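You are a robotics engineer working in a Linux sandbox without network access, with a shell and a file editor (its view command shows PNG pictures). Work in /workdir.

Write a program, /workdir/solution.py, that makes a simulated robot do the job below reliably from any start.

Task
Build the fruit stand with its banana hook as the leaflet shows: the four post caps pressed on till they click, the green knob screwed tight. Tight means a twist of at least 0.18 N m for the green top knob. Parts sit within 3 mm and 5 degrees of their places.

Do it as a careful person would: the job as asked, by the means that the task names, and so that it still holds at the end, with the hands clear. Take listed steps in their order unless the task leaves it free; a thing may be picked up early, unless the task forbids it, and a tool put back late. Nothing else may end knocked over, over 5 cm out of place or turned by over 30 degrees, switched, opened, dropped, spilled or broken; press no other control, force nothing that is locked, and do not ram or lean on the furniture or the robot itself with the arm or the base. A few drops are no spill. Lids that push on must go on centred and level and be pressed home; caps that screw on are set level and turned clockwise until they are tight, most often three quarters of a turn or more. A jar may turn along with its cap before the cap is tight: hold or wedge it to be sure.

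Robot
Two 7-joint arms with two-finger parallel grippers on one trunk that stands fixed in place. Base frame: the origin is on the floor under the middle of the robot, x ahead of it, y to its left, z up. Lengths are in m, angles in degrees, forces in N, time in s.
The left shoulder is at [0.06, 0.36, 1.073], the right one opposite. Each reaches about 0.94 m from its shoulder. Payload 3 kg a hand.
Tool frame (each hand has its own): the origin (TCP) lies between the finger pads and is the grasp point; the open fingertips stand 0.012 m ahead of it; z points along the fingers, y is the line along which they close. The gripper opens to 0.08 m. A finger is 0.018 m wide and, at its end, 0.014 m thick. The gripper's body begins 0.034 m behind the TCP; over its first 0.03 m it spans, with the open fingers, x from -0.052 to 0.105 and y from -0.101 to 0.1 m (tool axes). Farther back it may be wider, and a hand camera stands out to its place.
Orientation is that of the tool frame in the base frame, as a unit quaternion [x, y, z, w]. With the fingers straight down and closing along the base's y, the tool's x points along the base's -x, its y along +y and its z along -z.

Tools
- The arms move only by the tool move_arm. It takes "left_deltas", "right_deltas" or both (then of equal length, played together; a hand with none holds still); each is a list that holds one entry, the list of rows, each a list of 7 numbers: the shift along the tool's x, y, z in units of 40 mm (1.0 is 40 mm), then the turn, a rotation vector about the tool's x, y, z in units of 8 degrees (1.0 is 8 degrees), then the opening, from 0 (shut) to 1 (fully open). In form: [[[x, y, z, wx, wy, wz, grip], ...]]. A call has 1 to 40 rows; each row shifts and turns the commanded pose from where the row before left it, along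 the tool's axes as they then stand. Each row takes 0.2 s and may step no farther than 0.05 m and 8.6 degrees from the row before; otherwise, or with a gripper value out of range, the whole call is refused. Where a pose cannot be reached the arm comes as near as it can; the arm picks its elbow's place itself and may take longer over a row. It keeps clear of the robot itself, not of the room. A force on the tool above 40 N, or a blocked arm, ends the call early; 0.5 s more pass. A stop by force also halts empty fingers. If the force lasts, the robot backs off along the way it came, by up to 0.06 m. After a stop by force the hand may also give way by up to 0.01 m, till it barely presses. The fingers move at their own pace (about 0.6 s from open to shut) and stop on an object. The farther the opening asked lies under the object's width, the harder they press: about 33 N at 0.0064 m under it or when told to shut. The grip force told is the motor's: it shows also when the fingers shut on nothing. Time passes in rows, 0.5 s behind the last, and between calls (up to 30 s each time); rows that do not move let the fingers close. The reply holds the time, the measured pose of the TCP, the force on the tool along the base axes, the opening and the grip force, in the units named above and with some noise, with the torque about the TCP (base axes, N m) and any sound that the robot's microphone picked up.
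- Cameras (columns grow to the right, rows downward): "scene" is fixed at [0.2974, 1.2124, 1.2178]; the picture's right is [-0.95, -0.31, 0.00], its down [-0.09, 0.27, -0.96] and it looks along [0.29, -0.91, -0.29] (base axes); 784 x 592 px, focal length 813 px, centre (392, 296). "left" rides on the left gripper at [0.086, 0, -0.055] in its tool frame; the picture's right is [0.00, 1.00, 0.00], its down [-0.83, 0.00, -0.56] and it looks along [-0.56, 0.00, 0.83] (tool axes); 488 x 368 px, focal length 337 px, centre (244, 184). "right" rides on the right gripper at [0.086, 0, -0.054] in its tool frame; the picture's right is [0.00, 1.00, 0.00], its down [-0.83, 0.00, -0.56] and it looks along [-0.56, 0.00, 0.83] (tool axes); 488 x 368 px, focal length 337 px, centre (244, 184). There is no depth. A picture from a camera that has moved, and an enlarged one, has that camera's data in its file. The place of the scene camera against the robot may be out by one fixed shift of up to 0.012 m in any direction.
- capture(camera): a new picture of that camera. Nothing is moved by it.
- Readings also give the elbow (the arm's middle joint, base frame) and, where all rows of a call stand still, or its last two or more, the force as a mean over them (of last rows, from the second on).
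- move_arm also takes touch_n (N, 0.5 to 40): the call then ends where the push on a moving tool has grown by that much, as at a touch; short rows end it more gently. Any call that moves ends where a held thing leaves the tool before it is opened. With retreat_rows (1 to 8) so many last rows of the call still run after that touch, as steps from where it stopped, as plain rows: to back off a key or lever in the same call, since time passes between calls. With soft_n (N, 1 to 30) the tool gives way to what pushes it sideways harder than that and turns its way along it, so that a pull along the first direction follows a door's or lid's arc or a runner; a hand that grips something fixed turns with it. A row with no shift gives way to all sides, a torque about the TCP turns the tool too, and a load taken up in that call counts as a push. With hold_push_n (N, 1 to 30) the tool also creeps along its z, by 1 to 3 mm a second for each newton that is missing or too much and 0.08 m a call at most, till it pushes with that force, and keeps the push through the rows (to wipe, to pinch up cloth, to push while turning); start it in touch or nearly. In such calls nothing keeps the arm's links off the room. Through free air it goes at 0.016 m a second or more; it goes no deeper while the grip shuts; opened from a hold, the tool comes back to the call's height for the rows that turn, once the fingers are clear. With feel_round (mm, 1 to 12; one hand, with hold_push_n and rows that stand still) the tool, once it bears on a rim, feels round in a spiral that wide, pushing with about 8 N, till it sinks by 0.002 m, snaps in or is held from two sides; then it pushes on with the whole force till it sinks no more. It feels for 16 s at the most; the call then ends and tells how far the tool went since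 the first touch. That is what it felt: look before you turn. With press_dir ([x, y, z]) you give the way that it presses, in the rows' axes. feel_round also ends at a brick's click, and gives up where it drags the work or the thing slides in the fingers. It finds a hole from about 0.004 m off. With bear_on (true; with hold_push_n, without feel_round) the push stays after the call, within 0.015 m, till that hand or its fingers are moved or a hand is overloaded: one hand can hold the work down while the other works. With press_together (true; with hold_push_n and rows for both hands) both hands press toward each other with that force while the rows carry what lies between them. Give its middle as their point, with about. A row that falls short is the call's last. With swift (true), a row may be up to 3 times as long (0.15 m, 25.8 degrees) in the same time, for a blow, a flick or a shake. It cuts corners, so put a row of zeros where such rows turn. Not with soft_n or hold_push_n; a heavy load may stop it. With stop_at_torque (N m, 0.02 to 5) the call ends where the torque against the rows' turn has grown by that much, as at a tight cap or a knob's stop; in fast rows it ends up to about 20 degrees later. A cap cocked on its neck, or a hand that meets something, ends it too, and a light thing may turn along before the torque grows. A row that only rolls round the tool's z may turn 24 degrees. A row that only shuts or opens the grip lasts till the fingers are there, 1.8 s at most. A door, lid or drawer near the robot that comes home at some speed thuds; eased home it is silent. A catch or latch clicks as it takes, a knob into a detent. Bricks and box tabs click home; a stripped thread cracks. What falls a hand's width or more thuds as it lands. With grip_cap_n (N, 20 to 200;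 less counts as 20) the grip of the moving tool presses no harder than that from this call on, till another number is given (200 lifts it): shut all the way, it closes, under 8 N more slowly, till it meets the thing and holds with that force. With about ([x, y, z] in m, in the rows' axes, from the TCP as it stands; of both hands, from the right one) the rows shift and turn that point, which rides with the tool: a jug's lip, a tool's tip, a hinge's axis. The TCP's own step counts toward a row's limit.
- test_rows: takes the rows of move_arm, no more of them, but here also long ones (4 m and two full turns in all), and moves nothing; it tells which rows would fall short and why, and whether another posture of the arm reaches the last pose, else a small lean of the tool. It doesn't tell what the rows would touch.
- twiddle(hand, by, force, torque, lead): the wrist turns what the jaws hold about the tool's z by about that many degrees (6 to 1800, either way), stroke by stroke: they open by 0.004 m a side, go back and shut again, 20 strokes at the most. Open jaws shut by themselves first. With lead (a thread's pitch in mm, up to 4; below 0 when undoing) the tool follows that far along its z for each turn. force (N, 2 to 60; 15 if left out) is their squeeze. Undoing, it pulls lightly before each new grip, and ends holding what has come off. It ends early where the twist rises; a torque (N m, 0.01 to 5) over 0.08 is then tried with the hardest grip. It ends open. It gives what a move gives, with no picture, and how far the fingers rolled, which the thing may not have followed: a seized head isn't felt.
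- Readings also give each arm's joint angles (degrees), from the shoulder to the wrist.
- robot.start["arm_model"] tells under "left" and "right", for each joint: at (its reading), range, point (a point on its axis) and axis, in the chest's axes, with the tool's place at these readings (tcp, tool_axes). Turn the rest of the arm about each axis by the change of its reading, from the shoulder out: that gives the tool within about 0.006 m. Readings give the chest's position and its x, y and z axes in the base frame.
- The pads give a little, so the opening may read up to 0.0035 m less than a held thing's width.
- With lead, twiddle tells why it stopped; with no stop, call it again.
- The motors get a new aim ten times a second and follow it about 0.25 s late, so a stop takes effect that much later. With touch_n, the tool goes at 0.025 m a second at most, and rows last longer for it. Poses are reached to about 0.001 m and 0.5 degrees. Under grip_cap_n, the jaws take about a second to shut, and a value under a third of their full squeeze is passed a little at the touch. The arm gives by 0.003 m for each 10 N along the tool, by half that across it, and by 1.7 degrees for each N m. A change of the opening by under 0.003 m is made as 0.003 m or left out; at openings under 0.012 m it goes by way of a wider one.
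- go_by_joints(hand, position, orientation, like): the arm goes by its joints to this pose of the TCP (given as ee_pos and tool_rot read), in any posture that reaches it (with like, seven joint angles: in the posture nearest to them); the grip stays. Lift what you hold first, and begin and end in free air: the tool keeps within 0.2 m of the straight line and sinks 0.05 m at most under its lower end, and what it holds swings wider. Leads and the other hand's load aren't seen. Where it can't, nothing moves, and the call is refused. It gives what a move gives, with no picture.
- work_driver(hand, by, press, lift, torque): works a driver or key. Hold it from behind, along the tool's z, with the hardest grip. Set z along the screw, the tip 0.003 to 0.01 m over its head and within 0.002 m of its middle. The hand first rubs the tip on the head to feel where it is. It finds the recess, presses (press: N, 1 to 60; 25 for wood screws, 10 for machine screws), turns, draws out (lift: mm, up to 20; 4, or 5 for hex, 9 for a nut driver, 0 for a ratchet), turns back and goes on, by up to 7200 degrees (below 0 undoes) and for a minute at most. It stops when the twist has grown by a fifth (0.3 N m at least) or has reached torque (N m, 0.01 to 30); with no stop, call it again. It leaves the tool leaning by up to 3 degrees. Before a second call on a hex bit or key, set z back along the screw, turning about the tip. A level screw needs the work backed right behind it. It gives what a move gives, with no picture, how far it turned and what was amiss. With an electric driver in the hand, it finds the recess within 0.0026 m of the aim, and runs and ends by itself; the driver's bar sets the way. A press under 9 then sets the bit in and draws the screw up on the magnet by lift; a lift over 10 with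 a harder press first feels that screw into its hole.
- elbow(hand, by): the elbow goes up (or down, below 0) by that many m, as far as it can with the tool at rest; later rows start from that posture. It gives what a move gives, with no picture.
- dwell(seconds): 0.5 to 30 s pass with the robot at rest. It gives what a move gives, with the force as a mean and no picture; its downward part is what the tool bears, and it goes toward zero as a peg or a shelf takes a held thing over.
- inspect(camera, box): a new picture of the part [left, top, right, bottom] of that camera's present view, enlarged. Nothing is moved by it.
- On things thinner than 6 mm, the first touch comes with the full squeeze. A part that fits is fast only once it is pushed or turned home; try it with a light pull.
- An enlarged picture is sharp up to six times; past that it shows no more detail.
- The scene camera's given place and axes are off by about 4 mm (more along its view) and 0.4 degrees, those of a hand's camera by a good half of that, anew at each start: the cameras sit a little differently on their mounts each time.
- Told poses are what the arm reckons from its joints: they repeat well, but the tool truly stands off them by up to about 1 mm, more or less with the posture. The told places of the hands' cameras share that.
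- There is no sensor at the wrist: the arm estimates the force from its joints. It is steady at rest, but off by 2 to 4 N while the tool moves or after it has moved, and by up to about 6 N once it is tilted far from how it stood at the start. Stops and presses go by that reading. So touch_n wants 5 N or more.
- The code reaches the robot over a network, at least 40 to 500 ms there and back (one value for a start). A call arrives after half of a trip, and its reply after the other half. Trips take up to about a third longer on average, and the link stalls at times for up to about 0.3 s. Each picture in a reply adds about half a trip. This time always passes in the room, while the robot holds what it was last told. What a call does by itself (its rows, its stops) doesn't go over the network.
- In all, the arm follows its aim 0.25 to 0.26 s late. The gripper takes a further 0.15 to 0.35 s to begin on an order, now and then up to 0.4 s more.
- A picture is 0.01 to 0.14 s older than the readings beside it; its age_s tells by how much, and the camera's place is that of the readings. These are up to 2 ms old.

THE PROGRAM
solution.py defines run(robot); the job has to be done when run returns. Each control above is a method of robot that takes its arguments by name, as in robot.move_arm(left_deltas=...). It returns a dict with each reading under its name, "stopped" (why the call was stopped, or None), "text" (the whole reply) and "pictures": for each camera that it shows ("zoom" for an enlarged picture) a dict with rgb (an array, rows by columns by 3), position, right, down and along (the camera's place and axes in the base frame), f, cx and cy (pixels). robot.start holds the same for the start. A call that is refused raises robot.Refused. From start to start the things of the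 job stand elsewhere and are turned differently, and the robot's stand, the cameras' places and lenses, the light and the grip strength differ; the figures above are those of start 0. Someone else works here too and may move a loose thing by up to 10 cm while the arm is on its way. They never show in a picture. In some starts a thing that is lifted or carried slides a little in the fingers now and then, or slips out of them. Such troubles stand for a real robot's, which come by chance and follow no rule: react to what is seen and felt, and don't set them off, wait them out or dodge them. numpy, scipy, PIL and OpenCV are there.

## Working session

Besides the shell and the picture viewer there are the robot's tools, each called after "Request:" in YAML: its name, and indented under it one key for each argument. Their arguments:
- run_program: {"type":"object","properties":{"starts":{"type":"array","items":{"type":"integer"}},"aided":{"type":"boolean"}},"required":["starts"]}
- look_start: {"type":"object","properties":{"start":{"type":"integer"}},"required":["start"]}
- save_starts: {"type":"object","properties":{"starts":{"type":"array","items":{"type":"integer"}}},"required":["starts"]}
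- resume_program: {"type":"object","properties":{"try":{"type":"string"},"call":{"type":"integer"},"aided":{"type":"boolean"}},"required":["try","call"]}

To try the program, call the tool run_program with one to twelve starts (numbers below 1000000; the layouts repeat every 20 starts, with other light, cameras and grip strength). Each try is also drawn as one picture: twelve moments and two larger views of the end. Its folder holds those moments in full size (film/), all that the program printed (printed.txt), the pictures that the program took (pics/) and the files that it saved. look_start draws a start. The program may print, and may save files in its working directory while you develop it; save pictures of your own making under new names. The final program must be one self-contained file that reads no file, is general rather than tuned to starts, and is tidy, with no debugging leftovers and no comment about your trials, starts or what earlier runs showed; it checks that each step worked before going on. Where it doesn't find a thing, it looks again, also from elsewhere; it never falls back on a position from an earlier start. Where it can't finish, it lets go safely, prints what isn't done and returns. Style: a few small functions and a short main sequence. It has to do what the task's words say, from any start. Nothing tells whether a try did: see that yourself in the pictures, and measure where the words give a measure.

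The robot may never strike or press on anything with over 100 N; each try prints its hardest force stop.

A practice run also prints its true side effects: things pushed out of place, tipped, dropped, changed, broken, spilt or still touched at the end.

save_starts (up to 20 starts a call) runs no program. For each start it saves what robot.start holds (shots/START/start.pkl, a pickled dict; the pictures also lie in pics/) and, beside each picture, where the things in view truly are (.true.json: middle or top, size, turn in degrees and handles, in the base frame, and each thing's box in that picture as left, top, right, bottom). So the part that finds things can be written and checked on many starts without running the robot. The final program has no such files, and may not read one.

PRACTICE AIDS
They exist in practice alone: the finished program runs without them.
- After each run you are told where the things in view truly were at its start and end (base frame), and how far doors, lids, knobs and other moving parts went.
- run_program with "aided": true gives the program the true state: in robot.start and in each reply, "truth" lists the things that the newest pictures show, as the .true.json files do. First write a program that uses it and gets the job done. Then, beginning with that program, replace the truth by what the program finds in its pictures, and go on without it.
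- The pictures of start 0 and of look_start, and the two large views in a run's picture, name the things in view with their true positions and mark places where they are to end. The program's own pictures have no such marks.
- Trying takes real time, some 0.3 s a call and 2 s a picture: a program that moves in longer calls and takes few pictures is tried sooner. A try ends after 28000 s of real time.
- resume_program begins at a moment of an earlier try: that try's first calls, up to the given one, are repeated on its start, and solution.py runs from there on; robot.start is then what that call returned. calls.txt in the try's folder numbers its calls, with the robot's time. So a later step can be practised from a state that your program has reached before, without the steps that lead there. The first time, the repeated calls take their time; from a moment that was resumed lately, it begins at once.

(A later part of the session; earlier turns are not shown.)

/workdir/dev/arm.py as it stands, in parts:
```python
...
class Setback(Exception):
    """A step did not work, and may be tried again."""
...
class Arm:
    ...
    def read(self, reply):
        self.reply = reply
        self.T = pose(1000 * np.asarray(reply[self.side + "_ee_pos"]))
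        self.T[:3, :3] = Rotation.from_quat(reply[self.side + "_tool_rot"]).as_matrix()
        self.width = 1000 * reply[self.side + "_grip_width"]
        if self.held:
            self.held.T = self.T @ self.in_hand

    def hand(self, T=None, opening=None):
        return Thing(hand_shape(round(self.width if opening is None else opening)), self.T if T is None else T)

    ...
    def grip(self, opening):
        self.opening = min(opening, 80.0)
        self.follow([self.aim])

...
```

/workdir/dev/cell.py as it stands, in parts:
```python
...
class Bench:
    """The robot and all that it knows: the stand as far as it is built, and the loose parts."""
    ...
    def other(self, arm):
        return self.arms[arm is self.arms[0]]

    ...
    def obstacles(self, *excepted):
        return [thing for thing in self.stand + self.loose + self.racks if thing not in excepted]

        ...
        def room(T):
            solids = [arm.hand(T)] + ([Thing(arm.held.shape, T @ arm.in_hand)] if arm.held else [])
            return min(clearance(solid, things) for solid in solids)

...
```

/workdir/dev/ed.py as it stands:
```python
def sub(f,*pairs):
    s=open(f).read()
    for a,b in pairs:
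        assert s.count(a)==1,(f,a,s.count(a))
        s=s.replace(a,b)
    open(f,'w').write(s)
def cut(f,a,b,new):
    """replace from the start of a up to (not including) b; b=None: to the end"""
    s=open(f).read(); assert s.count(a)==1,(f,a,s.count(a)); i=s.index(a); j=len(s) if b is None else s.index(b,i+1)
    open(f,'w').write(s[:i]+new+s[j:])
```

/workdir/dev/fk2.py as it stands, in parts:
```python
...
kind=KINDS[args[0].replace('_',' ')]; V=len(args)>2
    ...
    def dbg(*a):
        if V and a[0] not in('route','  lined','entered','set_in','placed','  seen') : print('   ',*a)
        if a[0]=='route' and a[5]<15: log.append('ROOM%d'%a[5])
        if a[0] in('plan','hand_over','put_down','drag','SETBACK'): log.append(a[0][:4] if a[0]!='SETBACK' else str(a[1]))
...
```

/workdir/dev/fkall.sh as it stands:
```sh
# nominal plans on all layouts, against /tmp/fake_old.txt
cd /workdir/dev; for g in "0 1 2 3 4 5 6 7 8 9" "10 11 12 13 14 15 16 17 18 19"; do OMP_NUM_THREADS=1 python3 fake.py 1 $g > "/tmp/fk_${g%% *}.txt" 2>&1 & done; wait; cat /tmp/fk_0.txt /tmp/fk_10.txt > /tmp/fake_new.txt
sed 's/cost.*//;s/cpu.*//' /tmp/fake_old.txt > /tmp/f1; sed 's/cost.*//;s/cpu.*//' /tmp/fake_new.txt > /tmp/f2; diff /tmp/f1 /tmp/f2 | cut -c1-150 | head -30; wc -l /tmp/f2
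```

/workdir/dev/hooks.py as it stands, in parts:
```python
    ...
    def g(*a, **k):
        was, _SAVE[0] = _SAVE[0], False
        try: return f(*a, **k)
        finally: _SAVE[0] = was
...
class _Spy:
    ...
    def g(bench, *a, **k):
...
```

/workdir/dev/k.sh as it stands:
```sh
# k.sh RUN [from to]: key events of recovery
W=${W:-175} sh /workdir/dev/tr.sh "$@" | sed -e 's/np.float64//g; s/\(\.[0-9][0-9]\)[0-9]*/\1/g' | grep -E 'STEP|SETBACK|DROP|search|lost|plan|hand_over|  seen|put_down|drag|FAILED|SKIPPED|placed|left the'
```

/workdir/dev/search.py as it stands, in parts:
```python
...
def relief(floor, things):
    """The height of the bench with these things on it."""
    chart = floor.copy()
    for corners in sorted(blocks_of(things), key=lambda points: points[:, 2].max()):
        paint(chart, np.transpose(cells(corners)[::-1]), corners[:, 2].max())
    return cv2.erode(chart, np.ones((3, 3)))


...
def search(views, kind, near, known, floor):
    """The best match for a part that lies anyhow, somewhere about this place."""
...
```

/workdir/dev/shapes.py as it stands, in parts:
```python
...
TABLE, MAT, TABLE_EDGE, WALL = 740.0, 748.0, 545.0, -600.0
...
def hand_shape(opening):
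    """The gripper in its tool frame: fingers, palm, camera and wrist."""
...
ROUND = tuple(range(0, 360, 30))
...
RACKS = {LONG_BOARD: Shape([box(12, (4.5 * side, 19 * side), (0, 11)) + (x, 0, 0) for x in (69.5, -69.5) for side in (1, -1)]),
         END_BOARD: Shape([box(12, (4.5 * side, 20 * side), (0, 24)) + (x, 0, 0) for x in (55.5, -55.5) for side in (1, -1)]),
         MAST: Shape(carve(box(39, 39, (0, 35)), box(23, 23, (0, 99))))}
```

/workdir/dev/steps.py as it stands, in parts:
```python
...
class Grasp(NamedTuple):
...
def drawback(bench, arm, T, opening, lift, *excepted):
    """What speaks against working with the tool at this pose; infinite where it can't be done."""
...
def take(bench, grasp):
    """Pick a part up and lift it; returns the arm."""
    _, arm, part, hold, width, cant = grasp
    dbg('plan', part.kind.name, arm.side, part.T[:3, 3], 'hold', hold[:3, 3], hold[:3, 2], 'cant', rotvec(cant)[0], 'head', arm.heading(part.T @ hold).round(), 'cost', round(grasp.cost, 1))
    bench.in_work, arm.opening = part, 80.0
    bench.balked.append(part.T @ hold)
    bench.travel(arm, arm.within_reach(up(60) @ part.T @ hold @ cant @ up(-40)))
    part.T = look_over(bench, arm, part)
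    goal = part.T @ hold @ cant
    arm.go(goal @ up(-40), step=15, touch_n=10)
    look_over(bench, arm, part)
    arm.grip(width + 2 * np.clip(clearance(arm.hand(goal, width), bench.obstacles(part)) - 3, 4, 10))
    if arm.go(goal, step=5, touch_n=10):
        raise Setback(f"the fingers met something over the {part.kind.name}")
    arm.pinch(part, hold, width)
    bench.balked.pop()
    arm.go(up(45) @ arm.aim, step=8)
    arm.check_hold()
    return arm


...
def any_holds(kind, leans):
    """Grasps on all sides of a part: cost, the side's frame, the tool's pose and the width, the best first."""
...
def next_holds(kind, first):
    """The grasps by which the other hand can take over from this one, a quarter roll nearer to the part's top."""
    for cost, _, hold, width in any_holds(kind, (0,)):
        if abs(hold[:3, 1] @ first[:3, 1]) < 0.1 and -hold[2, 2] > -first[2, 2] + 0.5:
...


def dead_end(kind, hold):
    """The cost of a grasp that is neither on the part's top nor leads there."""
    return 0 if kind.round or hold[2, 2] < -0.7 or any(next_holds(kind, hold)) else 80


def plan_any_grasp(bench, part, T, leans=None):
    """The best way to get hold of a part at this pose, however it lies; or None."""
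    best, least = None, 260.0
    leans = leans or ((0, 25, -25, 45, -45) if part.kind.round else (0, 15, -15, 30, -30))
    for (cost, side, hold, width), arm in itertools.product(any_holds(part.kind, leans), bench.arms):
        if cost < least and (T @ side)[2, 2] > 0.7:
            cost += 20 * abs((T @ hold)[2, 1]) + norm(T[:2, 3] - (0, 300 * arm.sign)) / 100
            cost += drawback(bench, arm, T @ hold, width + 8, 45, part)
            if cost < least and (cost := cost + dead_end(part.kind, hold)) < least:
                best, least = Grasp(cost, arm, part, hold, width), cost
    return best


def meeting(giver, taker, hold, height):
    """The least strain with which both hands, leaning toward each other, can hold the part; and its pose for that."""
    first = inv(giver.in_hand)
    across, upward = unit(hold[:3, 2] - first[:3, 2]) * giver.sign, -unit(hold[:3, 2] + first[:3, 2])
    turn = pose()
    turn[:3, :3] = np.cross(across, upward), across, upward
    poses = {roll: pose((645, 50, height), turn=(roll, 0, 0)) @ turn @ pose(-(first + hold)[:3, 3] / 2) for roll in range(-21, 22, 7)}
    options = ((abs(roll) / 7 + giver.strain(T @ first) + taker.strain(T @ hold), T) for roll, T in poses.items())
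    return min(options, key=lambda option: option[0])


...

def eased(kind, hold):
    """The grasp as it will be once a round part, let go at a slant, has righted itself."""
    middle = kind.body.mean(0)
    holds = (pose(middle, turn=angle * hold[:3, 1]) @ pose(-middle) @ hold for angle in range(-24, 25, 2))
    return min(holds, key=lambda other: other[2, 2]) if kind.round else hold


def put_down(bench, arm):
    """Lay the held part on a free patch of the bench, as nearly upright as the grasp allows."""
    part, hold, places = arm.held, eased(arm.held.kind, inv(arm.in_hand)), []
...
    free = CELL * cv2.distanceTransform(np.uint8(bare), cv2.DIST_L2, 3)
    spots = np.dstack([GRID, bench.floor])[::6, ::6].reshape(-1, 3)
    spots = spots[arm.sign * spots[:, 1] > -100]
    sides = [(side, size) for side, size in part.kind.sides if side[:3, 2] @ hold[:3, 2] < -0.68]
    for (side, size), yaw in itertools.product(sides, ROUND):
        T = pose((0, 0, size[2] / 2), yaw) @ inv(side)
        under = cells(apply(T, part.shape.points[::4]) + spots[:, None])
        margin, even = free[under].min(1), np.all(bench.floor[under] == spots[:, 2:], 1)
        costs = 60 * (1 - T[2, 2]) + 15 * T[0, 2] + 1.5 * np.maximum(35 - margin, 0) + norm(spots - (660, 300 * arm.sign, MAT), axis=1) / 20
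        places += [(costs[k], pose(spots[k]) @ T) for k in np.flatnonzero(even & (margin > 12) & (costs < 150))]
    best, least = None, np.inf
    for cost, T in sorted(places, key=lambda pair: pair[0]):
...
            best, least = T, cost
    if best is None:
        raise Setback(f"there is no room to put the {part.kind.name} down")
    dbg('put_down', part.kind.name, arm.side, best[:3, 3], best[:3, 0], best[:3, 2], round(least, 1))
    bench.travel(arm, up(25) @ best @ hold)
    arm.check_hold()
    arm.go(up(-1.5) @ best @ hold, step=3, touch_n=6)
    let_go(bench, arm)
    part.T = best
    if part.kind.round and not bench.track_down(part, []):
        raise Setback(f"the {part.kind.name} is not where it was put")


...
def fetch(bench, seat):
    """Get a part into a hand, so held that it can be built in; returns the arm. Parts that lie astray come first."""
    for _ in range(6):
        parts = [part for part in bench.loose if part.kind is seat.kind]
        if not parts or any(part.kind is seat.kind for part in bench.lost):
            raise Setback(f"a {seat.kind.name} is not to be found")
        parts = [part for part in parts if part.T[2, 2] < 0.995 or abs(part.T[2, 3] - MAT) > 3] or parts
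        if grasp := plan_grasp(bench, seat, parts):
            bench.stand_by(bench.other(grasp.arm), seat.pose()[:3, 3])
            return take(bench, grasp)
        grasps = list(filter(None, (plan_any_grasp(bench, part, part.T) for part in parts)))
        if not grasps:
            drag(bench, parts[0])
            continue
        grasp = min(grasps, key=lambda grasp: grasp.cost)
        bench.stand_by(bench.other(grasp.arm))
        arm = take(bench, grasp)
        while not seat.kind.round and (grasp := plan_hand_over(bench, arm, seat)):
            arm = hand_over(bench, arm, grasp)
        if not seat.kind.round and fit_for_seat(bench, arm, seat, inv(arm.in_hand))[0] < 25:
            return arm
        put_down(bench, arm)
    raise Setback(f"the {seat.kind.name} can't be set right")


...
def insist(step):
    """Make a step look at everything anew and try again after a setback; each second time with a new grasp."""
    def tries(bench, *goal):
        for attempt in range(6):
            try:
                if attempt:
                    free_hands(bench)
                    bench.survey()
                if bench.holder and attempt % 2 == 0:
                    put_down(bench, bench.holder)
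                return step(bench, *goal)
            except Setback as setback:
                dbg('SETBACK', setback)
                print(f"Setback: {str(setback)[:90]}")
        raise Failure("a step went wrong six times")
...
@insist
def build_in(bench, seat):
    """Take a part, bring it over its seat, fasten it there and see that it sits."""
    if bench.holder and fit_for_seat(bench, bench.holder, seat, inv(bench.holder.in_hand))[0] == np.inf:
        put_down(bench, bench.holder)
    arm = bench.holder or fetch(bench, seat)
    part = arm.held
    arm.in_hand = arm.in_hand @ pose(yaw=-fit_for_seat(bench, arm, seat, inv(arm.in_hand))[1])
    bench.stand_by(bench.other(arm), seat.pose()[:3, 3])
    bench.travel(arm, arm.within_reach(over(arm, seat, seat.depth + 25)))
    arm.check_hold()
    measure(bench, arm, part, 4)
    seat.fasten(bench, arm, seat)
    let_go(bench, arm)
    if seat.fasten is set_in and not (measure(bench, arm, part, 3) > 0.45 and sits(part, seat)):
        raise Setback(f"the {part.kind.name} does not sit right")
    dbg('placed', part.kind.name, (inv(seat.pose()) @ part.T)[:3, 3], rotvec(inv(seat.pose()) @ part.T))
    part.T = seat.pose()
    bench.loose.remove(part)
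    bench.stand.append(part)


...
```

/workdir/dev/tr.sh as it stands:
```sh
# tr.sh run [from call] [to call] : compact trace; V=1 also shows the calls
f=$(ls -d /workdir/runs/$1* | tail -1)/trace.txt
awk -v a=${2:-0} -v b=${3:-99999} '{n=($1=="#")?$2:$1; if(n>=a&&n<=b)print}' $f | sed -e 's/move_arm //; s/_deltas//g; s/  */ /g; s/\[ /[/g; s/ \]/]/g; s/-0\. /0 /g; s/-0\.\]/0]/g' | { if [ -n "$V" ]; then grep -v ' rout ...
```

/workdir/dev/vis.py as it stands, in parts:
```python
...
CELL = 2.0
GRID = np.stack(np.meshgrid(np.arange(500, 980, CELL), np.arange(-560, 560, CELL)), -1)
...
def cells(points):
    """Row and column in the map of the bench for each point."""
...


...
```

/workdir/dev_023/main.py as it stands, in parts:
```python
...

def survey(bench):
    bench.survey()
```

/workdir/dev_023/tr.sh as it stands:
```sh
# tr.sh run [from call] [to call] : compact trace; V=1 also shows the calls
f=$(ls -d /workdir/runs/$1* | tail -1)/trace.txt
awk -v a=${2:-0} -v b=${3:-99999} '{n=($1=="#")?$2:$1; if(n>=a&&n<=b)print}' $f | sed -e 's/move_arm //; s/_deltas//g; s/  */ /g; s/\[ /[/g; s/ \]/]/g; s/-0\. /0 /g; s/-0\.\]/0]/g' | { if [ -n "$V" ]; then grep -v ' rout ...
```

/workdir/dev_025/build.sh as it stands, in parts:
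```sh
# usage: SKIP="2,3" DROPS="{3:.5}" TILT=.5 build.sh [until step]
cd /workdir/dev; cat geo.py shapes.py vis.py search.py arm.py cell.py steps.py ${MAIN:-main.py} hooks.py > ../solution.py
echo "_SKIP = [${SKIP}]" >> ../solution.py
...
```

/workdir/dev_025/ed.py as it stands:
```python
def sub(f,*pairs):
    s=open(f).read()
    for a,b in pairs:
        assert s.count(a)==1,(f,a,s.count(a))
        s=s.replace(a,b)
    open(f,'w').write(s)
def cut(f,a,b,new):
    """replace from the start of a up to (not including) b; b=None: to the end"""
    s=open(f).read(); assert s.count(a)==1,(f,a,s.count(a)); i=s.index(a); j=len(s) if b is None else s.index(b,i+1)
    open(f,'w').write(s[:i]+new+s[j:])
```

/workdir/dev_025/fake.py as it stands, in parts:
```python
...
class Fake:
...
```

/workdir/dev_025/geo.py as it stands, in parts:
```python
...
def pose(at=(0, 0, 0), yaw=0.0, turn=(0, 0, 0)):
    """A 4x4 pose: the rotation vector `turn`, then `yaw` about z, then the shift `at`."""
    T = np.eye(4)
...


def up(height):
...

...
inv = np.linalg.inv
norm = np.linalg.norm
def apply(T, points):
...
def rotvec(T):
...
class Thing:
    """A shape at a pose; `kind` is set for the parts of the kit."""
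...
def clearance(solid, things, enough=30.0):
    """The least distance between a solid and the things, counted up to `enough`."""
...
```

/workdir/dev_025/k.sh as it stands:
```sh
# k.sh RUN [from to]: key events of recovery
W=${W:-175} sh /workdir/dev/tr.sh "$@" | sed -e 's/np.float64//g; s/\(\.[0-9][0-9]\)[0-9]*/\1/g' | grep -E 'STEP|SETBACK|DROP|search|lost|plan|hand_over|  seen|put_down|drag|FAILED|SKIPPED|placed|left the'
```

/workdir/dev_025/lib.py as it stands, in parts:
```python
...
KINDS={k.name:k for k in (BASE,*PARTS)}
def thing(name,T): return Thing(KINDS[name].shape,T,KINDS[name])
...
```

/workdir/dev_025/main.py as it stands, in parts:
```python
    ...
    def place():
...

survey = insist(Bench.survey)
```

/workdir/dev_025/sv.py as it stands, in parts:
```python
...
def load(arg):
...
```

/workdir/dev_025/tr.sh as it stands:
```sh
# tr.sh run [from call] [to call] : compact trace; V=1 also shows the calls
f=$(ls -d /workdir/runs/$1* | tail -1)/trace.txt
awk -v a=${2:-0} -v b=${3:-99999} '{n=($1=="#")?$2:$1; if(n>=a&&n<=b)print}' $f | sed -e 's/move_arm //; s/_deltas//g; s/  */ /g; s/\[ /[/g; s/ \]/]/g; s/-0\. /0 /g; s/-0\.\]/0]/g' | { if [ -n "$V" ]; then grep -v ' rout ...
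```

```bash
cd /workdir; sh dev/k.sh 026_start107 | grep -v -E "placed|STEP" | grep -n -E "mast|SETBACK" | cut -c1-200 | head -14; echo; for s in 108 109 110 111 114; do echo == $s; sh dev/k.sh 026_start$s | grep -E "hand_over|seen|put_down|drag|SETBACK|DROP|search close" | cut -c1-190; done; grep -h -o -E "the (left|right) [a-z]+ leant[^,]*, up to [0-9]+ N|hardest press of[^N]*N" runs/026_*/trace.txt | sort | uniq -c
```

```text
5:# 162 SETBACK the left arm stopped on its way: stopped in row 9 (left hand): the held thing left the tool; the commanded pose is now the measured one
21:# 480 SETBACK the right arm stopped on its way: test drop
28:# 593 plan mast right [838.38 -381.61 748.] hold [0. 0. 234.] [0 0 -1.] cant 0.0 head 87.0 cost 8.5
29:# 605 TEST DROP mast [744.87 -20.62 961.15]
30:# 608 SETBACK the right arm stopped on its way: test drop
31:# 634 lost mast [786. -157.95 930.8] 0.14 True
32:# 634 search mast near [786. -158. 931.] -> [751.06 -150.2 774.69] [0.64 -0.22 -0.74] [-0.31 -0.95 0.01] 0.83
33:# 643 search close mast near [751. -150. 775.] -> [750.68 -150.56 774.4] [0.64 -0.22 -0.73] [-0.31 -0.95 0.02] 0.85
34:# 643 SETBACK the mast can't be got at
35:# 668 lost mast [750.68 -150.56 774.4] 0.82 True
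36:# 668 search mast near [751. -151. 774.] -> [750.89 -150.02 774.12] [0.64 -0.22 -0.74] [-0.31 -0.95 0.01] 0.83
37:# 677 search close mast near [751. -150. 774.] -> [750.62 -150.56 774.35] [0.64 -0.22 -0.73] [-0.31 -0.95 0.02] 0.86
38:# 677 SETBACK the mast can't be got at
39:# 702 lost mast [750.62 -150.56 774.35] 0.83 True

== 108
# 84 TEST DROP bearer [695.81 -101.69 882.17]
# 87 SETBACK the right arm stopped on its way: test drop
# 122 search close bearer near [706. -152. 755.] -> [705.64 -151.96 755.] [-0.99 0.14 0.] [-0.14 -0.99 0] 0.93
# 131 hand_over bearer right hold [-60. 0. 13.] [0. 0. -1.] from [12. -7. 10.5] 73.8 strain 10.3 [609. 53.14 918.01] [596. 26. -147.] [483. 12. 3.]
# 148 put_down bearer left [656. 472. 740.] [1. 0. 0.] [0. 0. 1.] 9.4
# 243 TEST DROP slat [638.1 0.1 856.1]
# 246 SETBACK the left arm stopped on its way: test drop
# 279 search close slat near [638. 0 782.] -> [639.02 0.53 774.08] [0.01 -1. 0] [0 0 1.] 0.87
# 289 SETBACK the fingers met something over the slat
# 322 search close slat near [638. -2. 782.] -> [639.88 -0.44 775.] [0 -1. 0.] [0 0. 1.] 0.83
# 330 SETBACK the fingers met something over the slat
# 365 search close slat near [639. -2. 782.] -> [640.38 -0.22 775.] [0. -1. 0.] [0 0. 1.] 0.78
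# 373 SETBACK the fingers met something over the slat
# 408 search close slat near [638. -2. 782.] -> [640.41 0.09 775.] [0 -1. 0] [0 0 1.] 0.75
# 690 TEST DROP cap [693.71 -390.98 902.62]
# 693 SETBACK the right arm stopped on its way: test drop
# 728 search close cap near [741. -362. 758.] -> [740.82 -362.04 758.5] [0.51 0.86 0.] [0. 0. -1.] 0.9
# 728 drag cap right [740.82 -362.04 758.5] by [-25.86 15.21 0.] at [740.82 -362.04 783.] [0. 0 -1.]
# 744 search close cap near [715. -347. 758.] -> [717.46 -347.85 758.5] [-0.71 0.71 0.] [0 0. -1.] 0.93
# 753 put_down cap right [677.09 -325.25 764.] [0. 0 1.] [-0.87 0.5 0.] 49.1
# 771 search close cap near [668. -320. 764.] -> [648.88 -307.78 758.5] [-0.27 -0.96 0.] [0 0 -1.] 0.96
# 780 put_down cap right [689.09 -325.25 764.] [0 0. -1.] [-0.87 0.5 0.] 49.4
# 797 search close cap near [680. -320. 764.] -> [669.62 -311.48 758.5] [-0.46 -0.89 0.] [0 0 -1.] 0.94
# 806 put_down cap right [689.09 -325.25 764.] [0 0. -1.] [-0.87 0.5 0.] 49.4
# 823 search close cap near [680. -320. 764.] -> [660.24 -305.79 758.5] [-0.91 -0.42 0.] [0 0 -1.] 0.97
# 831 SETBACK the fingers met something over the cap
# 866 search close cap near [658. -305. 764.] -> [660.52 -305.78 758.5] [-0.46 -0.89 0.] [0 0 -1.] 0.93
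# 875 put_down cap right [606.5 -248. 764.] [0. 0. 1.] [-1. 0. 0.] 49.9
# 891 search close cap near [596. -248. 764.] -> [564.26 -252.13 758.5] [-0.71 0.7 0.] [0. 0 1.] 0.76
# 901 SETBACK the cap is not in the right hand
# 936 search close cap near [565. -252. 758.] -> [564.66 -252.21 758.39] [0 0. 1.] [0.97 -0.25 0.] 0.9
# 946 put_down cap right [680. -332. 748.] [0 -1. 0.] [0. 0. 1.] 1.9
# 962 search close cap near [680. -332. 758.] -> [680.22 -332.73 758.5] [-0.96 -0.29 0.] [0. 0. 1.] 0.97
# 1051 TEST DROP mast [832.19 -92.34 975.03]
# 1054 SETBACK the right arm stopped on its way: test drop
# 1089 search close mast near [731. -209. 768.] -> [730.8 -209.73 769.2] [0.02 -0.16 -0.99] [-0.54 -0.83 0.12] 0.95
# 1099 search close hook arm near [725. -284. 758.] -> [724.6 -282.73 758.62] [-0.99 -0.17 0.] [0. 0 1.] 0.75
# 1108 hand_over mast right hold [0. 0. 234.] [0 0 -1.] from [-3. 0. 122.] 4.8 strain 4.8 [645. 90.66 998.54] [542. 18. 108.] [514. 26. 20.]
# 1182 TEST DROP knob [664.75 -221.84 1081.48]
# 1185 SETBACK the right arm stopped on its way: test drop
# 1221 search close knob near [808. -309. 761.] -> [807.55 -309.02 761.5] [-0.72 -0.69 0.] [0 0 -1.] 0.95
# 1230 put_down knob right [669.5 -296. 764.] [0. 0. 1.] [-1. 0. 0.] 46.0
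# 1245 search close knob near [656. -296. 764.] -> [671.3 -291.72 762.13] [0.26 0. 0.97] [-0.97 -0.02 0.26] 0.98
# 1254 put_down knob right [656. -296. 748.] [0.5 0.87 0.] [0. 0. 1.] 0.3
# 1269 search close knob near [656. -296. 762.] -> [660.84 -286.93 761.5] [0.96 0.28 0.] [0 0 1.] 0.93
== 109
# 52 SETBACK the bearer is not where it was
# 85 search close bearer near [653. -219. 758.] -> [652.93 -218.6 758.5] [-1. 0. 0.] [0. 0 1.] 0.85
# 96 search close slat near [581. 325. 753.] -> [580.55 324.87 755.] [0. -1. 0] [0 0 1.] 0.88
# 144 TEST DROP bearer [661.26 -158.49 913.63]
# 147 SETBACK the right arm stopped on its way: test drop
# 183 search close bearer near [657. -158. 758.] -> [656.16 -157.24 758.5] [-1. -0.08 0.] [0. 0 1.] 0.9
# 552 TEST DROP cap [702.1 -209.71 872.8]
# 555 SETBACK the right arm stopped on its way: test drop
# 590 search close cap near [702. -209. 758.] -> [701.19 -208.82 758.5] [0.86 0.51 0.] [0 0 1.] 0.97
# 678 TEST DROP mast [844.85 -384.7 930.3]
# 681 SETBACK the right arm stopped on its way: test drop
# 716 search close mast near [845. -385. 858.] -> [844.23 -385.58 893.4] [-0.03 -1. 0.] [0 0 -1.] 0.5
# 726 search close mast near [845. -385. 931.] -> [844.72 -385.62 858.] [0.03 1. 0.] [0. 0 1.] 0.85
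== 110
# 133 SETBACK the slat is not in the left hand
# 168 search close slat near [580. 326. 755.] -> [580.56 325.75 755.] [0 -1. 0.] [0 0. 1.] 0.91
# 563 TEST DROP mast [820.57 -84.81 974.02]
# 566 SETBACK the right arm stopped on its way: test drop
# 601 search close mast near [857. -212. 783.] -> [856.58 -212.84 783.] [0.99 -0.13 0.] [-0.13 -0.99 0.] 0.85
# 610 put_down mast right [787.26 -399. 759.] [-0.5 -0.87 0.] [-0.87 0.5 0.] 66.5
# 627 hand_over mast right hold [0. 0. 234.] [0 0. -1.] from [0. 3. 110.] 0.9 strain 0.8 [645. 94.9 982.78] [541. 17. -75.] [512. 25. 18.]
# 703 TEST DROP knob [609.89 -356.24 906.67]
# 706 SETBACK the right arm stopped on its way: test drop
# 741 search close knob near [649. -357. 762.] -> [649.18 -357.44 760.56] [-0.33 0.13 0.93] [0.87 -0.35 0.36] 0.88
# 751 put_down knob right [656. -296. 748.] [0.5 0.87 0.] [0. 0. 1.] 0.3
# 766 search close knob near [656. -296. 762.] -> [660.59 -289.64 761.5] [-0.11 0.99 0.] [0. 0 1.] 0.93
== 111
# 432 TEST DROP cap [701.81 -176.9 873.]
# 435 SETBACK the right arm stopped on its way: test drop
# 470 search close cap near [702. -176. 758.] -> [701.86 -175.83 758.5] [0.82 0.58 0.] [0 0 1.] 0.99
# 558 TEST DROP mast [819.06 -318.9 959.44]
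# 561 SETBACK the right arm stopped on its way: test drop
# 596 search close mast near [696. -306. 759.] -> [695.91 -305.38 759.] [0. 0. -1.] [-1. 0.08 0] 0.9
# 605 hand_over mast right hold [0. 0. 234.] [0 0 -1.] from [-3. 0. 158.] 0.9 strain 0.8 [645. 77.93 1025.81] [547. 21. -65.] [521. 27. 23.]
== 114
# 399 SETBACK the cap is not where it was
# 432 search close cap near [609. -328. 758.] -> [608.74 -327.42 758.5] [0.44 -0.9 0.] [0 0. 1.] 0.96
# 548 TEST DROP mast [795.82 -141.27 975.4]
# 551 SETBACK the right arm stopped on its way: test drop
# 586 search close mast near [823. -79. 755.] -> [823.27 -78.06 755.7] [0.95 -0.32 0.02] [0.32 0.94 -0.05] 0.79
# 595 hand_over mast right hold [0. 0. 234.] [0. 0. -1.] from [0 -7.76 120.19] 0.9 strain 0.8 [645. 97.51 991.56] [534. 13. -81.] [507. 20. 11.]
# 668 TEST DROP knob [651.95 -313.36 1080.07]
# 671 SETBACK the right arm stopped on its way: test drop
# 706 search close knob near [728. -204. 761.] -> [727.96 -203.9 761.24] [0.31 -0.05 0.95] [-0.94 0.14 0.31] 0.96
# 717 put_down knob right [753.5 -284. 764.] [0. 0. 1.] [-1. 0. 0.] 49.8
# 732 search close knob near [740. -284. 764.] -> [753.62 -283.69 762.63] [0.3 0 0.95] [-0.95 0.01 0.3] 0.97
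# 742 put_down knob right [656. -296. 748.] [0.5 0.87 0.] [0. 0. 1.] 0.3
# 757 search close knob near [656. -296. 762.] -> [660.7 -287.25 761.5] [0.78 0.62 0.] [0 0 1.] 0.9
```

View /workdir/runs/026_start107/film.png

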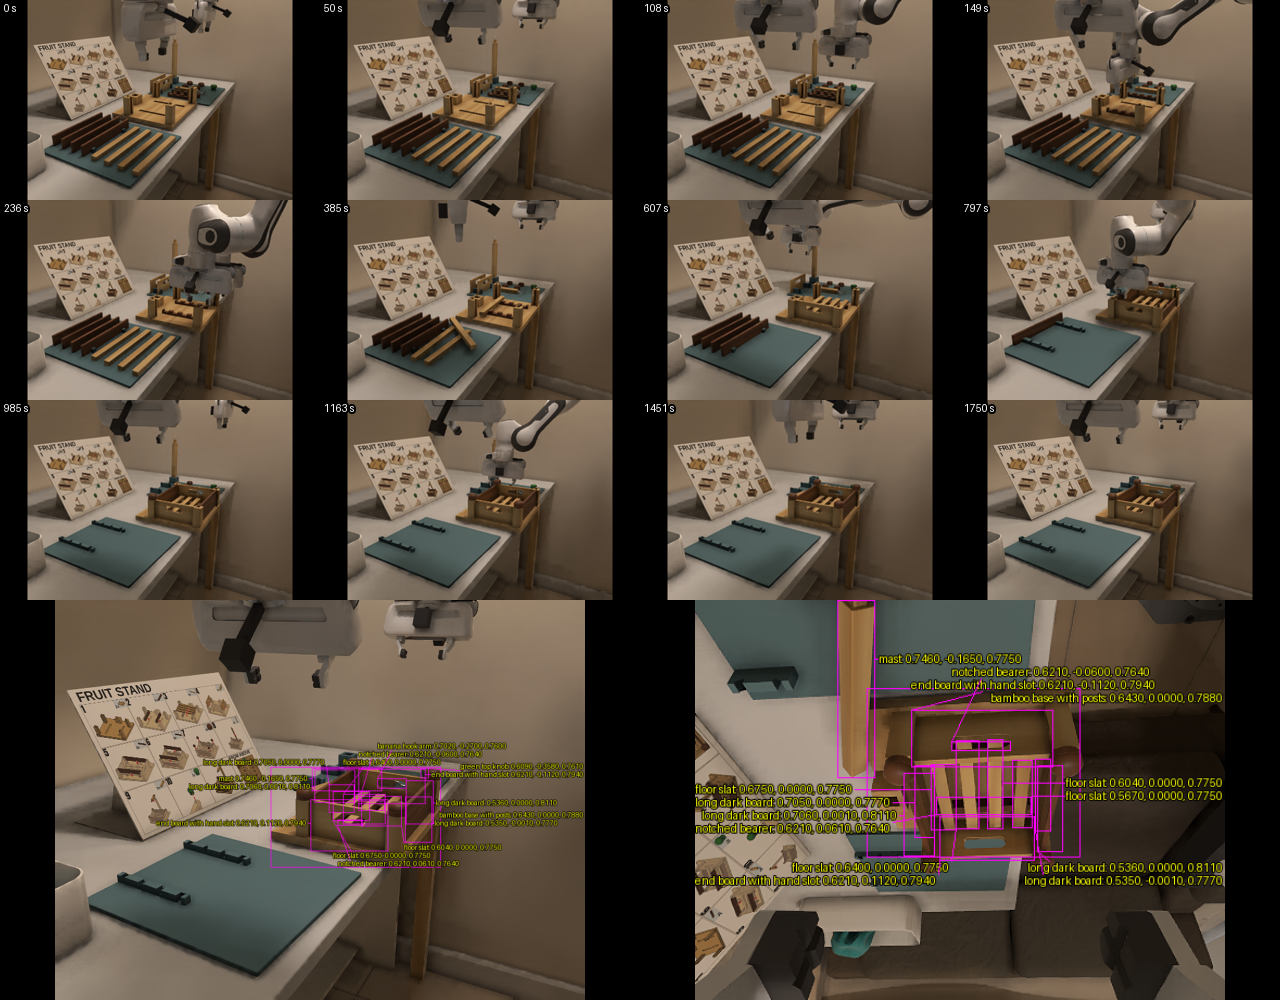

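```bash
cd /workdir/dev; python3 - <<'EOF'
from ed import *
cut('steps.py','def plan_any_grasp','def meeting','''def plan_any_grasp(bench, part, T, leans=None):
    """The best way to get hold of a part at this pose, however it lies; or None.

    A part that lies canted is taken either square to its faces, or with level fingers, which right it."""
    best, least = None, 260.0
    leans = leans or ((0, 25, -25, 45, -45, 57, -57) if part.kind.round else (0, 15, -15, 30, -30))
    for (price, side, hold, width), arm in itertools.product(any_holds(part.kind, leans), bench.arms):
        roll = np.degrees(np.arctan2((T @ hold)[2, 1], -(T @ hold)[2, 2]))
        for angle in (0, roll)[:1 + (abs(roll) > 10)] if (T @ side)[2, 2] > 0.68 else ():
            cant, cost = pose(turn=(angle, 0, 0)), price + abs(roll) / 3 + abs(angle) / 3 + norm(T[:2, 3] - (0, 300 * arm.sign)) / 100
            if cost < least:
                cost += drawback(bench, arm, T @ hold @ cant, width + 8 + abs(angle) / 4, 45, part)
            if cost < least and (cost := cost + dead_end(part.kind, hold)) < least:
                best, least = Grasp(cost, arm, part, hold, width, cant), cost
    return best


''')
sub('steps.py',
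("    arm.grip(width + 2 * np.clip(clearance(arm.hand(goal, width), bench.obstacles(part)) - 3, 4, 10))\n",
'''    openings = (width + spare for spare in (20, 17, 14, 11, 8))
    arm.grip(next((wide for wide in openings if clearance(arm.hand(goal, wide), bench.obstacles(part)) > 2), width + 4.5))
'''))
cut('steps.py','def eased','    dbg(\'put_down\'','''def eased(kind, side, hold):
    """The grasp as it will be once a round part, let go at a slant, has settled with this side up."""
    middle, angles = kind.body.mean(0), sorted(range(-24, 25, 2), key=abs) if kind.round else (0,)
    holds = (pose(middle, turn=angle * hold[:3, 1]) @ pose(-middle) @ hold for angle in angles)
    return min(holds, key=lambda other: max(side[:3, 2] @ other[:3, 2], -0.92))


def free_places(bench, arm):
    """Cost, pose and grasp for each way to lay the held part on a bare patch, as nearly upright as can be."""
    part = arm.held
    bare = (relief(bench.floor, bench.obstacles(part)) <= bench.floor) & (bench.floor > 0) & (GRID[..., 1] > WALL + 130)
    free = CELL * cv2.distanceTransform(np.uint8(bare), cv2.DIST_L2, 3)
    spots = np.dstack([GRID, bench.floor])[::6, ::6].reshape(-1, 3)
    for (side, size), yaw in itertools.product(part.kind.sides, ROUND):
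        T, hold = pose((0, 0, size[2] / 2), yaw) @ inv(side), eased(part.kind, side, inv(arm.in_hand))
        if side[:3, 2] @ hold[:3, 2] < -0.68:
            under = cells(apply(T, part.shape.points[::4]) + spots[:, None])
            margin, even = free[under].min(1), np.all(bench.floor[under] == spots[:, 2:], 1)
            costs = 60 * (1 - T[2, 2]) + 15 * T[0, 2] + 1.5 * np.maximum(35 - margin, 0)
            costs += norm(spots - (680, 300 * arm.sign, MAT), axis=1) / 20
            good = even & (margin > 12) & (costs < 150) & (arm.sign * spots[:, 1] > -100)
            yield from ((cost, pose(spot) @ T, hold) for cost, spot in zip(costs[good], spots[good]))


def put_down(bench, arm):
    """Lay the held part down where there is room."""
    part, best, least = arm.held, None, np.inf
    for cost, T, hold in sorted(free_places(bench, arm), key=lambda place: place[0]):
        if cost < least and (cost := cost + drawback(bench, arm, up(8) @ T @ hold, arm.span + 8, 45, part)) < least:
            best, goal, least = T, T @ hold, cost
    if best is None:
        raise Setback(f"there is no room to put the {part.kind.name} down")
''')
sub('steps.py',("up(25) @ best @ hold)","up(25) @ goal)"),("up(-1.5) @ best @ hold,","up(-1.5) @ goal,"))
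EOF
cat > /tmp/x.py <<'EOF'
from fake import *
v,L,S,F=pickle.load(open('../runs/026_start107/log.pkl','rb')); s=S[-1]
f=Fake(7); b=Bench(f); b.floor=F[0]
b.stand=[thing(n,T) if n in KINDS else Thing(RACKS[KINDS[n[5:]]],T) for n,T in s['known']]
p=thing('mast',s['T']); g=plan_any_grasp(b,p,p.T); print(g and (g.cost,g.arm.side,g.hold[:3,3],rotvec(g.cant),(p.T@g.hold@g.cant)[:3]))
EOF
python3 - < /tmp/x.py; (python3 fk2.py cap "range(8)" 2>&1 | cut -c1-150 > /tmp/a.txt & python3 fk2.py knob "range(8)" 2>&1 | cut -c1-150 > /tmp/b.txt; wait); cat /tmp/a.txt /tmp/b.txt; python3 fk2.py cap "[1]" v | cut -c1-150
```

```text
(np.float64(54.11712790413588), 'right', array([-12.,   0., 146.]), array([-42.91,   0.  ,   0.  ]), array([[  -0.31,   -0.95,   -0.  ,  731.77],
       [  -0.95,    0.31,   -0.01, -182.12],
       [   0.02,   -0.  ,   -1.  ,  783.55]]))
0 FAIL [ 725. -223.  758.] [ 0.  0. -1.] drag plan put_ plan put_ plan put_ plan put_ plan put_ the cap can't be set right 12 s
1 FAIL [ 718. -338.  758.] [ 0.  0. -1.] plan put_ plan put_ plan put_ plan put_ plan put_ plan put_ the cap can't be set right 14 s
2 ok [ 660. -330.  764.] [-0.8 -0.6 -0. ] plan put_ plan 2 s
3 FAIL [ 705. -326.  764.] [0.9 0.5 0. ] plan put_ plan put_ plan put_ plan put_ plan put_ plan put_ the cap can't be set right 18 s
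4 ok [ 686. -217.  758.] [ 0.  0. -1.] plan put_ plan put_ plan put_ plan 4 s
5 FAIL [ 609. -319.  758.] [-0. -0. -1.] drag plan put_ plan put_ plan put_ plan put_ plan put_ the cap can't be set right 14 s
6 FAIL [ 815. -470.  764.] [0.5 0.9 0. ] plan put_ plan put_ plan put_ plan put_ plan put_ plan put_ the cap can't be set right 17 s
7 ok [ 703. -316.  764.] [-0.3  1.  -0. ] plan put_ plan 2 s
0 ok [ 621. -295.  763.] [ 0.4 -0.9  0.3] plan put_ plan 2 s
1 ok [ 665. -318.  763.] [ 0.4 -0.9  0.3] plan put_ plan 1 s
2 ok [ 584. -360.  763.] [-0.8 -0.6  0.3] plan put_ plan 1 s
3 ok [ 629. -356.  763.] [0.8 0.5 0.3] plan put_ plan 1 s
4 FAIL [ 613. -252.  762.] [ 0.  0. -1.] plan put_ plan put_ plan put_ plan put_ plan put_ plan put_ the knob can't be set right 21 s
5 ok [ 620. -369.  763.] [0.9 0.3 0.3] plan put_ plan 1 s
6 FAIL [ 741. -503.  763.] [0.4 0.9 0.3] the knob can't be got at 1 s
7 ok [ 627. -344.  763.] [-0.3  0.9  0.3] plan put_ plan 1 s
    plan cap right [ 718.23 -337.59  769.  ] hold [-0.   0.   8.5] [ 0. -0.  1.] cant 0.0 head 18.0 cost 187.6
    put_down cap right [ 680. -332.  769.] [0.5  0.87 0.  ] [ 0.  0. -1.] 121.6
    plan cap right [ 680. -332.  769.] hold [ 7.78 -0.    2.72] [-0.71  0.    0.71] cant 0.0 head 60.0 cost 164.7
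    put_down cap right [ 689.09 -337.25  764.  ] [ 0. -0.  1.] [-0.87  0.5   0.  ] 49.9
    plan cap right [ 689.09 -337.25  764.  ] hold [ 1.81 -0.   11.35] [-0.91  0.   -0.42] cant 0.0 head 150.0 cost 77.8
    put_down cap right [ 689.09 -337.25  764.  ] [ 0. -0.  1.] [-0.87  0.5   0.  ] 49.6
    plan cap right [ 689.09 -337.25  764.  ] hold [ 1.81 -0.   11.35] [-0.91  0.   -0.42] cant 0.0 head 150.0 cost 77.8
    put_down cap right [ 689.09 -337.25  764.  ] [ 0. -0.  1.] [-0.87  0.5   0.  ] 49.6
    plan cap right [ 689.09 -337.25  764.  ] hold [ 1.81 -0.   11.35] [-0.91  0.   -0.42] cant 0.0 head 150.0 cost 77.8
    put_down cap right [ 689.09 -337.25  764.  ] [ 0. -0.  1.] [-0.87  0.5   0.  ] 49.6
    plan cap right [ 689.09 -337.25  764.  ] hold [ 1.81 -0.   11.35] [-0.91  0.   -0.42] cant 0.0 head 150.0 cost 77.8
    put_down cap right [ 689.09 -337.25  764.  ] [ 0. -0.  1.] [-0.87  0.5   0.  ] 49.6
    SETBACK the cap can't be set right
1 FAIL [ 718. -338.  758.] [ 0.  0. -1.] plan put_ plan put_ plan put_ plan put_ plan put_ plan put_ the cap can't be set right 13 s
```

```bash
cd /workdir/dev; python3 - <<'EOF'
from ed import *
s=open('steps.py').read()
i=s.index('def eased'); j=s.index('def free_places'); e=s[i:j]; s=s[:i]+s[j:]
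s=s.replace('def dead_end',e+'def dead_end'); open('steps.py','w').write(s)
cut('steps.py','def dead_end','def plan_any_grasp','''def dead_end(kind, hold):
    """The cost of a grasp with which the part can neither be set upright nor be handed over for that."""
    hold = eased(kind, pose(), hold)
    upright = hold[2, 2] < -0.7 and apply(hold, hand_shape(40).points)[:, 2].min() > -7
    return 0 if upright or (not kind.round and any(next_holds(kind, hold))) else 80


''')
sub('steps.py',("best, least = None, 260.0","best, least = None, 340.0"))
EOF
(python3 fk2.py cap "range(10)" 2>&1 | cut -c1-150 > /tmp/a.txt & python3 fk2.py knob "range(14)" 2>&1 | cut -c1-150 > /tmp/b.txt; wait); cat /tmp/a.txt /tmp/b.txt; (for k in slat bearer end_board; do python3 fk2.py $k "range(5)" 2>&1 | cut -c1-150; done > /tmp/a.txt & for k in mast long_board hook_arm; do python3 fk2.py $k "range(5)" 2>&1 | cut -c1-150; done > /tmp/b.txt; wait); cat /tmp/a.txt /tmp/b.txt | sed 's/\[.*\]//' | tr '\n' ';'
```

```text
0 ok [ 725. -223.  758.] [ 0.  0. -1.] drag plan put_ plan put_ plan put_ plan 5 s
1 ok [ 718. -338.  758.] [ 0.  0. -1.] plan put_ plan put_ plan put_ plan 5 s
2 ok [ 660. -330.  764.] [-0.8 -0.6 -0. ] plan put_ plan 2 s
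3 ok [ 705. -326.  764.] [0.9 0.5 0. ] plan put_ plan put_ plan 6 s
4 ok [ 686. -217.  758.] [ 0.  0. -1.] plan put_ plan put_ plan put_ plan 5 s
5 ok [ 609. -319.  758.] [-0. -0. -1.] drag plan put_ plan put_ plan 6 s
6 ok [ 815. -470.  764.] [0.5 0.9 0. ] plan put_ plan put_ plan 3 s
7 ok [ 703. -316.  764.] [-0.3  1.  -0. ] plan put_ plan 2 s
8 ok [ 681. -355.  764.] [-0.8 -0.6  0. ] plan put_ plan put_ plan 3 s
9 ok [ 785. -329.  764.] [ 1.  -0.1 -0. ] plan put_ plan put_ plan 3 s
0 ok [ 621. -295.  763.] [ 0.4 -0.9  0.3] plan put_ plan 2 s
1 ok [ 665. -318.  763.] [ 0.4 -0.9  0.3] plan put_ plan 2 s
2 ok [ 584. -360.  763.] [-0.8 -0.6  0.3] plan put_ plan 1 s
3 ok [ 629. -356.  763.] [0.8 0.5 0.3] plan put_ plan 1 s
4 ok [ 613. -252.  762.] [ 0.  0. -1.] plan put_ plan put_ plan put_ plan 7 s
5 ok [ 620. -369.  763.] [0.9 0.3 0.3] plan put_ plan 1 s
6 FAIL [ 741. -503.  763.] [0.4 0.9 0.3] the knob can't be got at 1 s
7 ok [ 627. -344.  763.] [-0.3  0.9  0.3] plan put_ plan 1 s
8 ok [ 605. -382.  763.] [-0.7 -0.6  0.3] plan put_ plan 1 s
9 ok [ 630. -434.  763.] [0.2 0.9 0.3] plan put_ plan 1 s
10 ok [ 618. -279.  763.] [-0.9  0.4  0.3] plan put_ plan 1 s
11 ok [ 684. -360.  763.] [ 0.9 -0.4  0.3] plan put_ plan 1 s
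   UNREACHED rows 1 right [ 719.89 -337.13 1059.69]
12 ok [ 695. -303.  762.] [ 0. -0. -1.] plan put_ plan put_ plan 3 s
13 ok [ 657. -230.  763.] [ 0.8 -0.5  0.3] plan put_ plan 2 s
0 ok  plan hand 2 s;1 ok  plan hand 1 s;2 ok  plan hand put_ plan 2 s;3 ok  plan hand 1 s;4 ok  plan hand 1 s;0 ok  plan hand 2 s;1 ok  plan hand hand 1 s;2 ok  plan hand 1 s;3 ok  plan hand hand 2 s;4 ok  plan hand hand 1 s;0 FAIL  the end board can't be got at 3 s;1 ok  drag plan hand hand 5 s;   UNREACHED rows 1 right ;2 ok  plan hand hand 2 s;3 ok  plan hand hand 1 s;4 ok  plan hand hand 1 s;0 ok  plan hand 3 s;1 ok  plan hand 2 s;2 ok  plan hand 2 s;3 ok  plan hand 2 s;4 ok  plan hand 1 s;0 ok  plan hand 3 s;1 FAIL  the long board can't be got at 3 s;2 ok  plan hand put_ plan 3 s;3 ok  plan hand 1 s;4 ok  plan hand 1 s;0 ok  plan hand 2 s;1 ok  plan hand 1 s;2 ok  plan hand 1 s;3 ok  plan hand 1 s;4 ok  plan hand 1 s;
```

```bash
cd /workdir/dev; python3 - <<'EOF'
from ed import *
sub('main.py',('''

survey = insist(Bench.survey)
''',''))
sub('steps.py',('''print(f"Setback: {str(setback)[:90]}")''','''print(f"Setback: {str(setback).split(';')[0]}.")'''),
('''f"a {seat.kind.name} is not to be found"''','''f"the {seat.kind.name} is not to be found"'''),
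('''@insist
def build_in''','''@insist
def survey(bench):
    bench.survey()


@insist
def build_in'''))
EOF
cat > head.txt <<'EOF'
"""Builds the fruit stand with its banana hook, in the order of its leaflet.

The parts are found by fitting models of their edges to the pictures of the hands' cameras. Each part is lined up over
its seat by sight, lowered by touch and then checked. After a setback the whole bench is looked at anew, and a part
that lies badly is set right by handing it over, laying it down or dragging it free.
"""
EOF
cat > final.sh <<'EOF'
# the deliverable: no hooks, no debug lines
cd /workdir/dev; cat head.txt geo.py shapes.py vis.py search.py arm.py cell.py steps.py main.py | grep -v 'dbg(' > ../solution.py
cd ..; python3 -c "import solution"; python3 -m pyflakes solution.py 2>/dev/null; wc -l solution.py; awk 'length>130' solution.py | cut -c1-200
EOF
sh final.sh; grep -n "^def dbg\|dbg" geo.py lib.py | head; tail -5 ../solution.py; sh fkall.sh
```

```text
1664 solution.py
        A = cv2.getRotationMatrix2D(tuple(middle), yaw, 1) + np.array([[0, 0, size / 2 - middle[0]], [0, 0, size / 2 - middle[1]]])
        across, along = (norm(cv2.filter2D(a * gradient[0] + b * gradient[1], -1, streak / streak.sum()), axis=2) for a, b in ((-s, c), (c, s)))
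    choices = itertools.product(enumerate(kind.grip_x), enumerate(kind.grip_z), (0,) if 180 in kind.turns else (0, 180), kind.leans)
            cant, cost = pose(turn=(angle, 0, 0)), price + abs(roll) / 3 + abs(angle) / 3 + norm(T[:2, 3] - (0, 300 * arm.sign)) / 100
    poses = {roll: pose((645, 50, height), turn=(roll, 0, 0)) @ turn @ pose(-(first + hold)[:3, 3] / 2) for roll in range(-21, 22, 7)}
    except (Setback, Failure, robot.Refused) as trouble:
        left = [f"{kind.name} ({kind.count - len(bench.built(kind))})" for kind in PARTS if len(bench.built(kind)) < kind.count]
        print(f"Stopped: {trouble}. Not built in: {', '.join(left) or 'nothing, but the stand is not back in its place'}.")
    with contextlib.suppress(robot.Refused):
        withdraw(bench)
400 /tmp/f2
```

```bash
cd /workdir; sh dev/final.sh >/dev/null; grep -c dbg solution.py; cp solution.py final_027.py
```

```text
0
```

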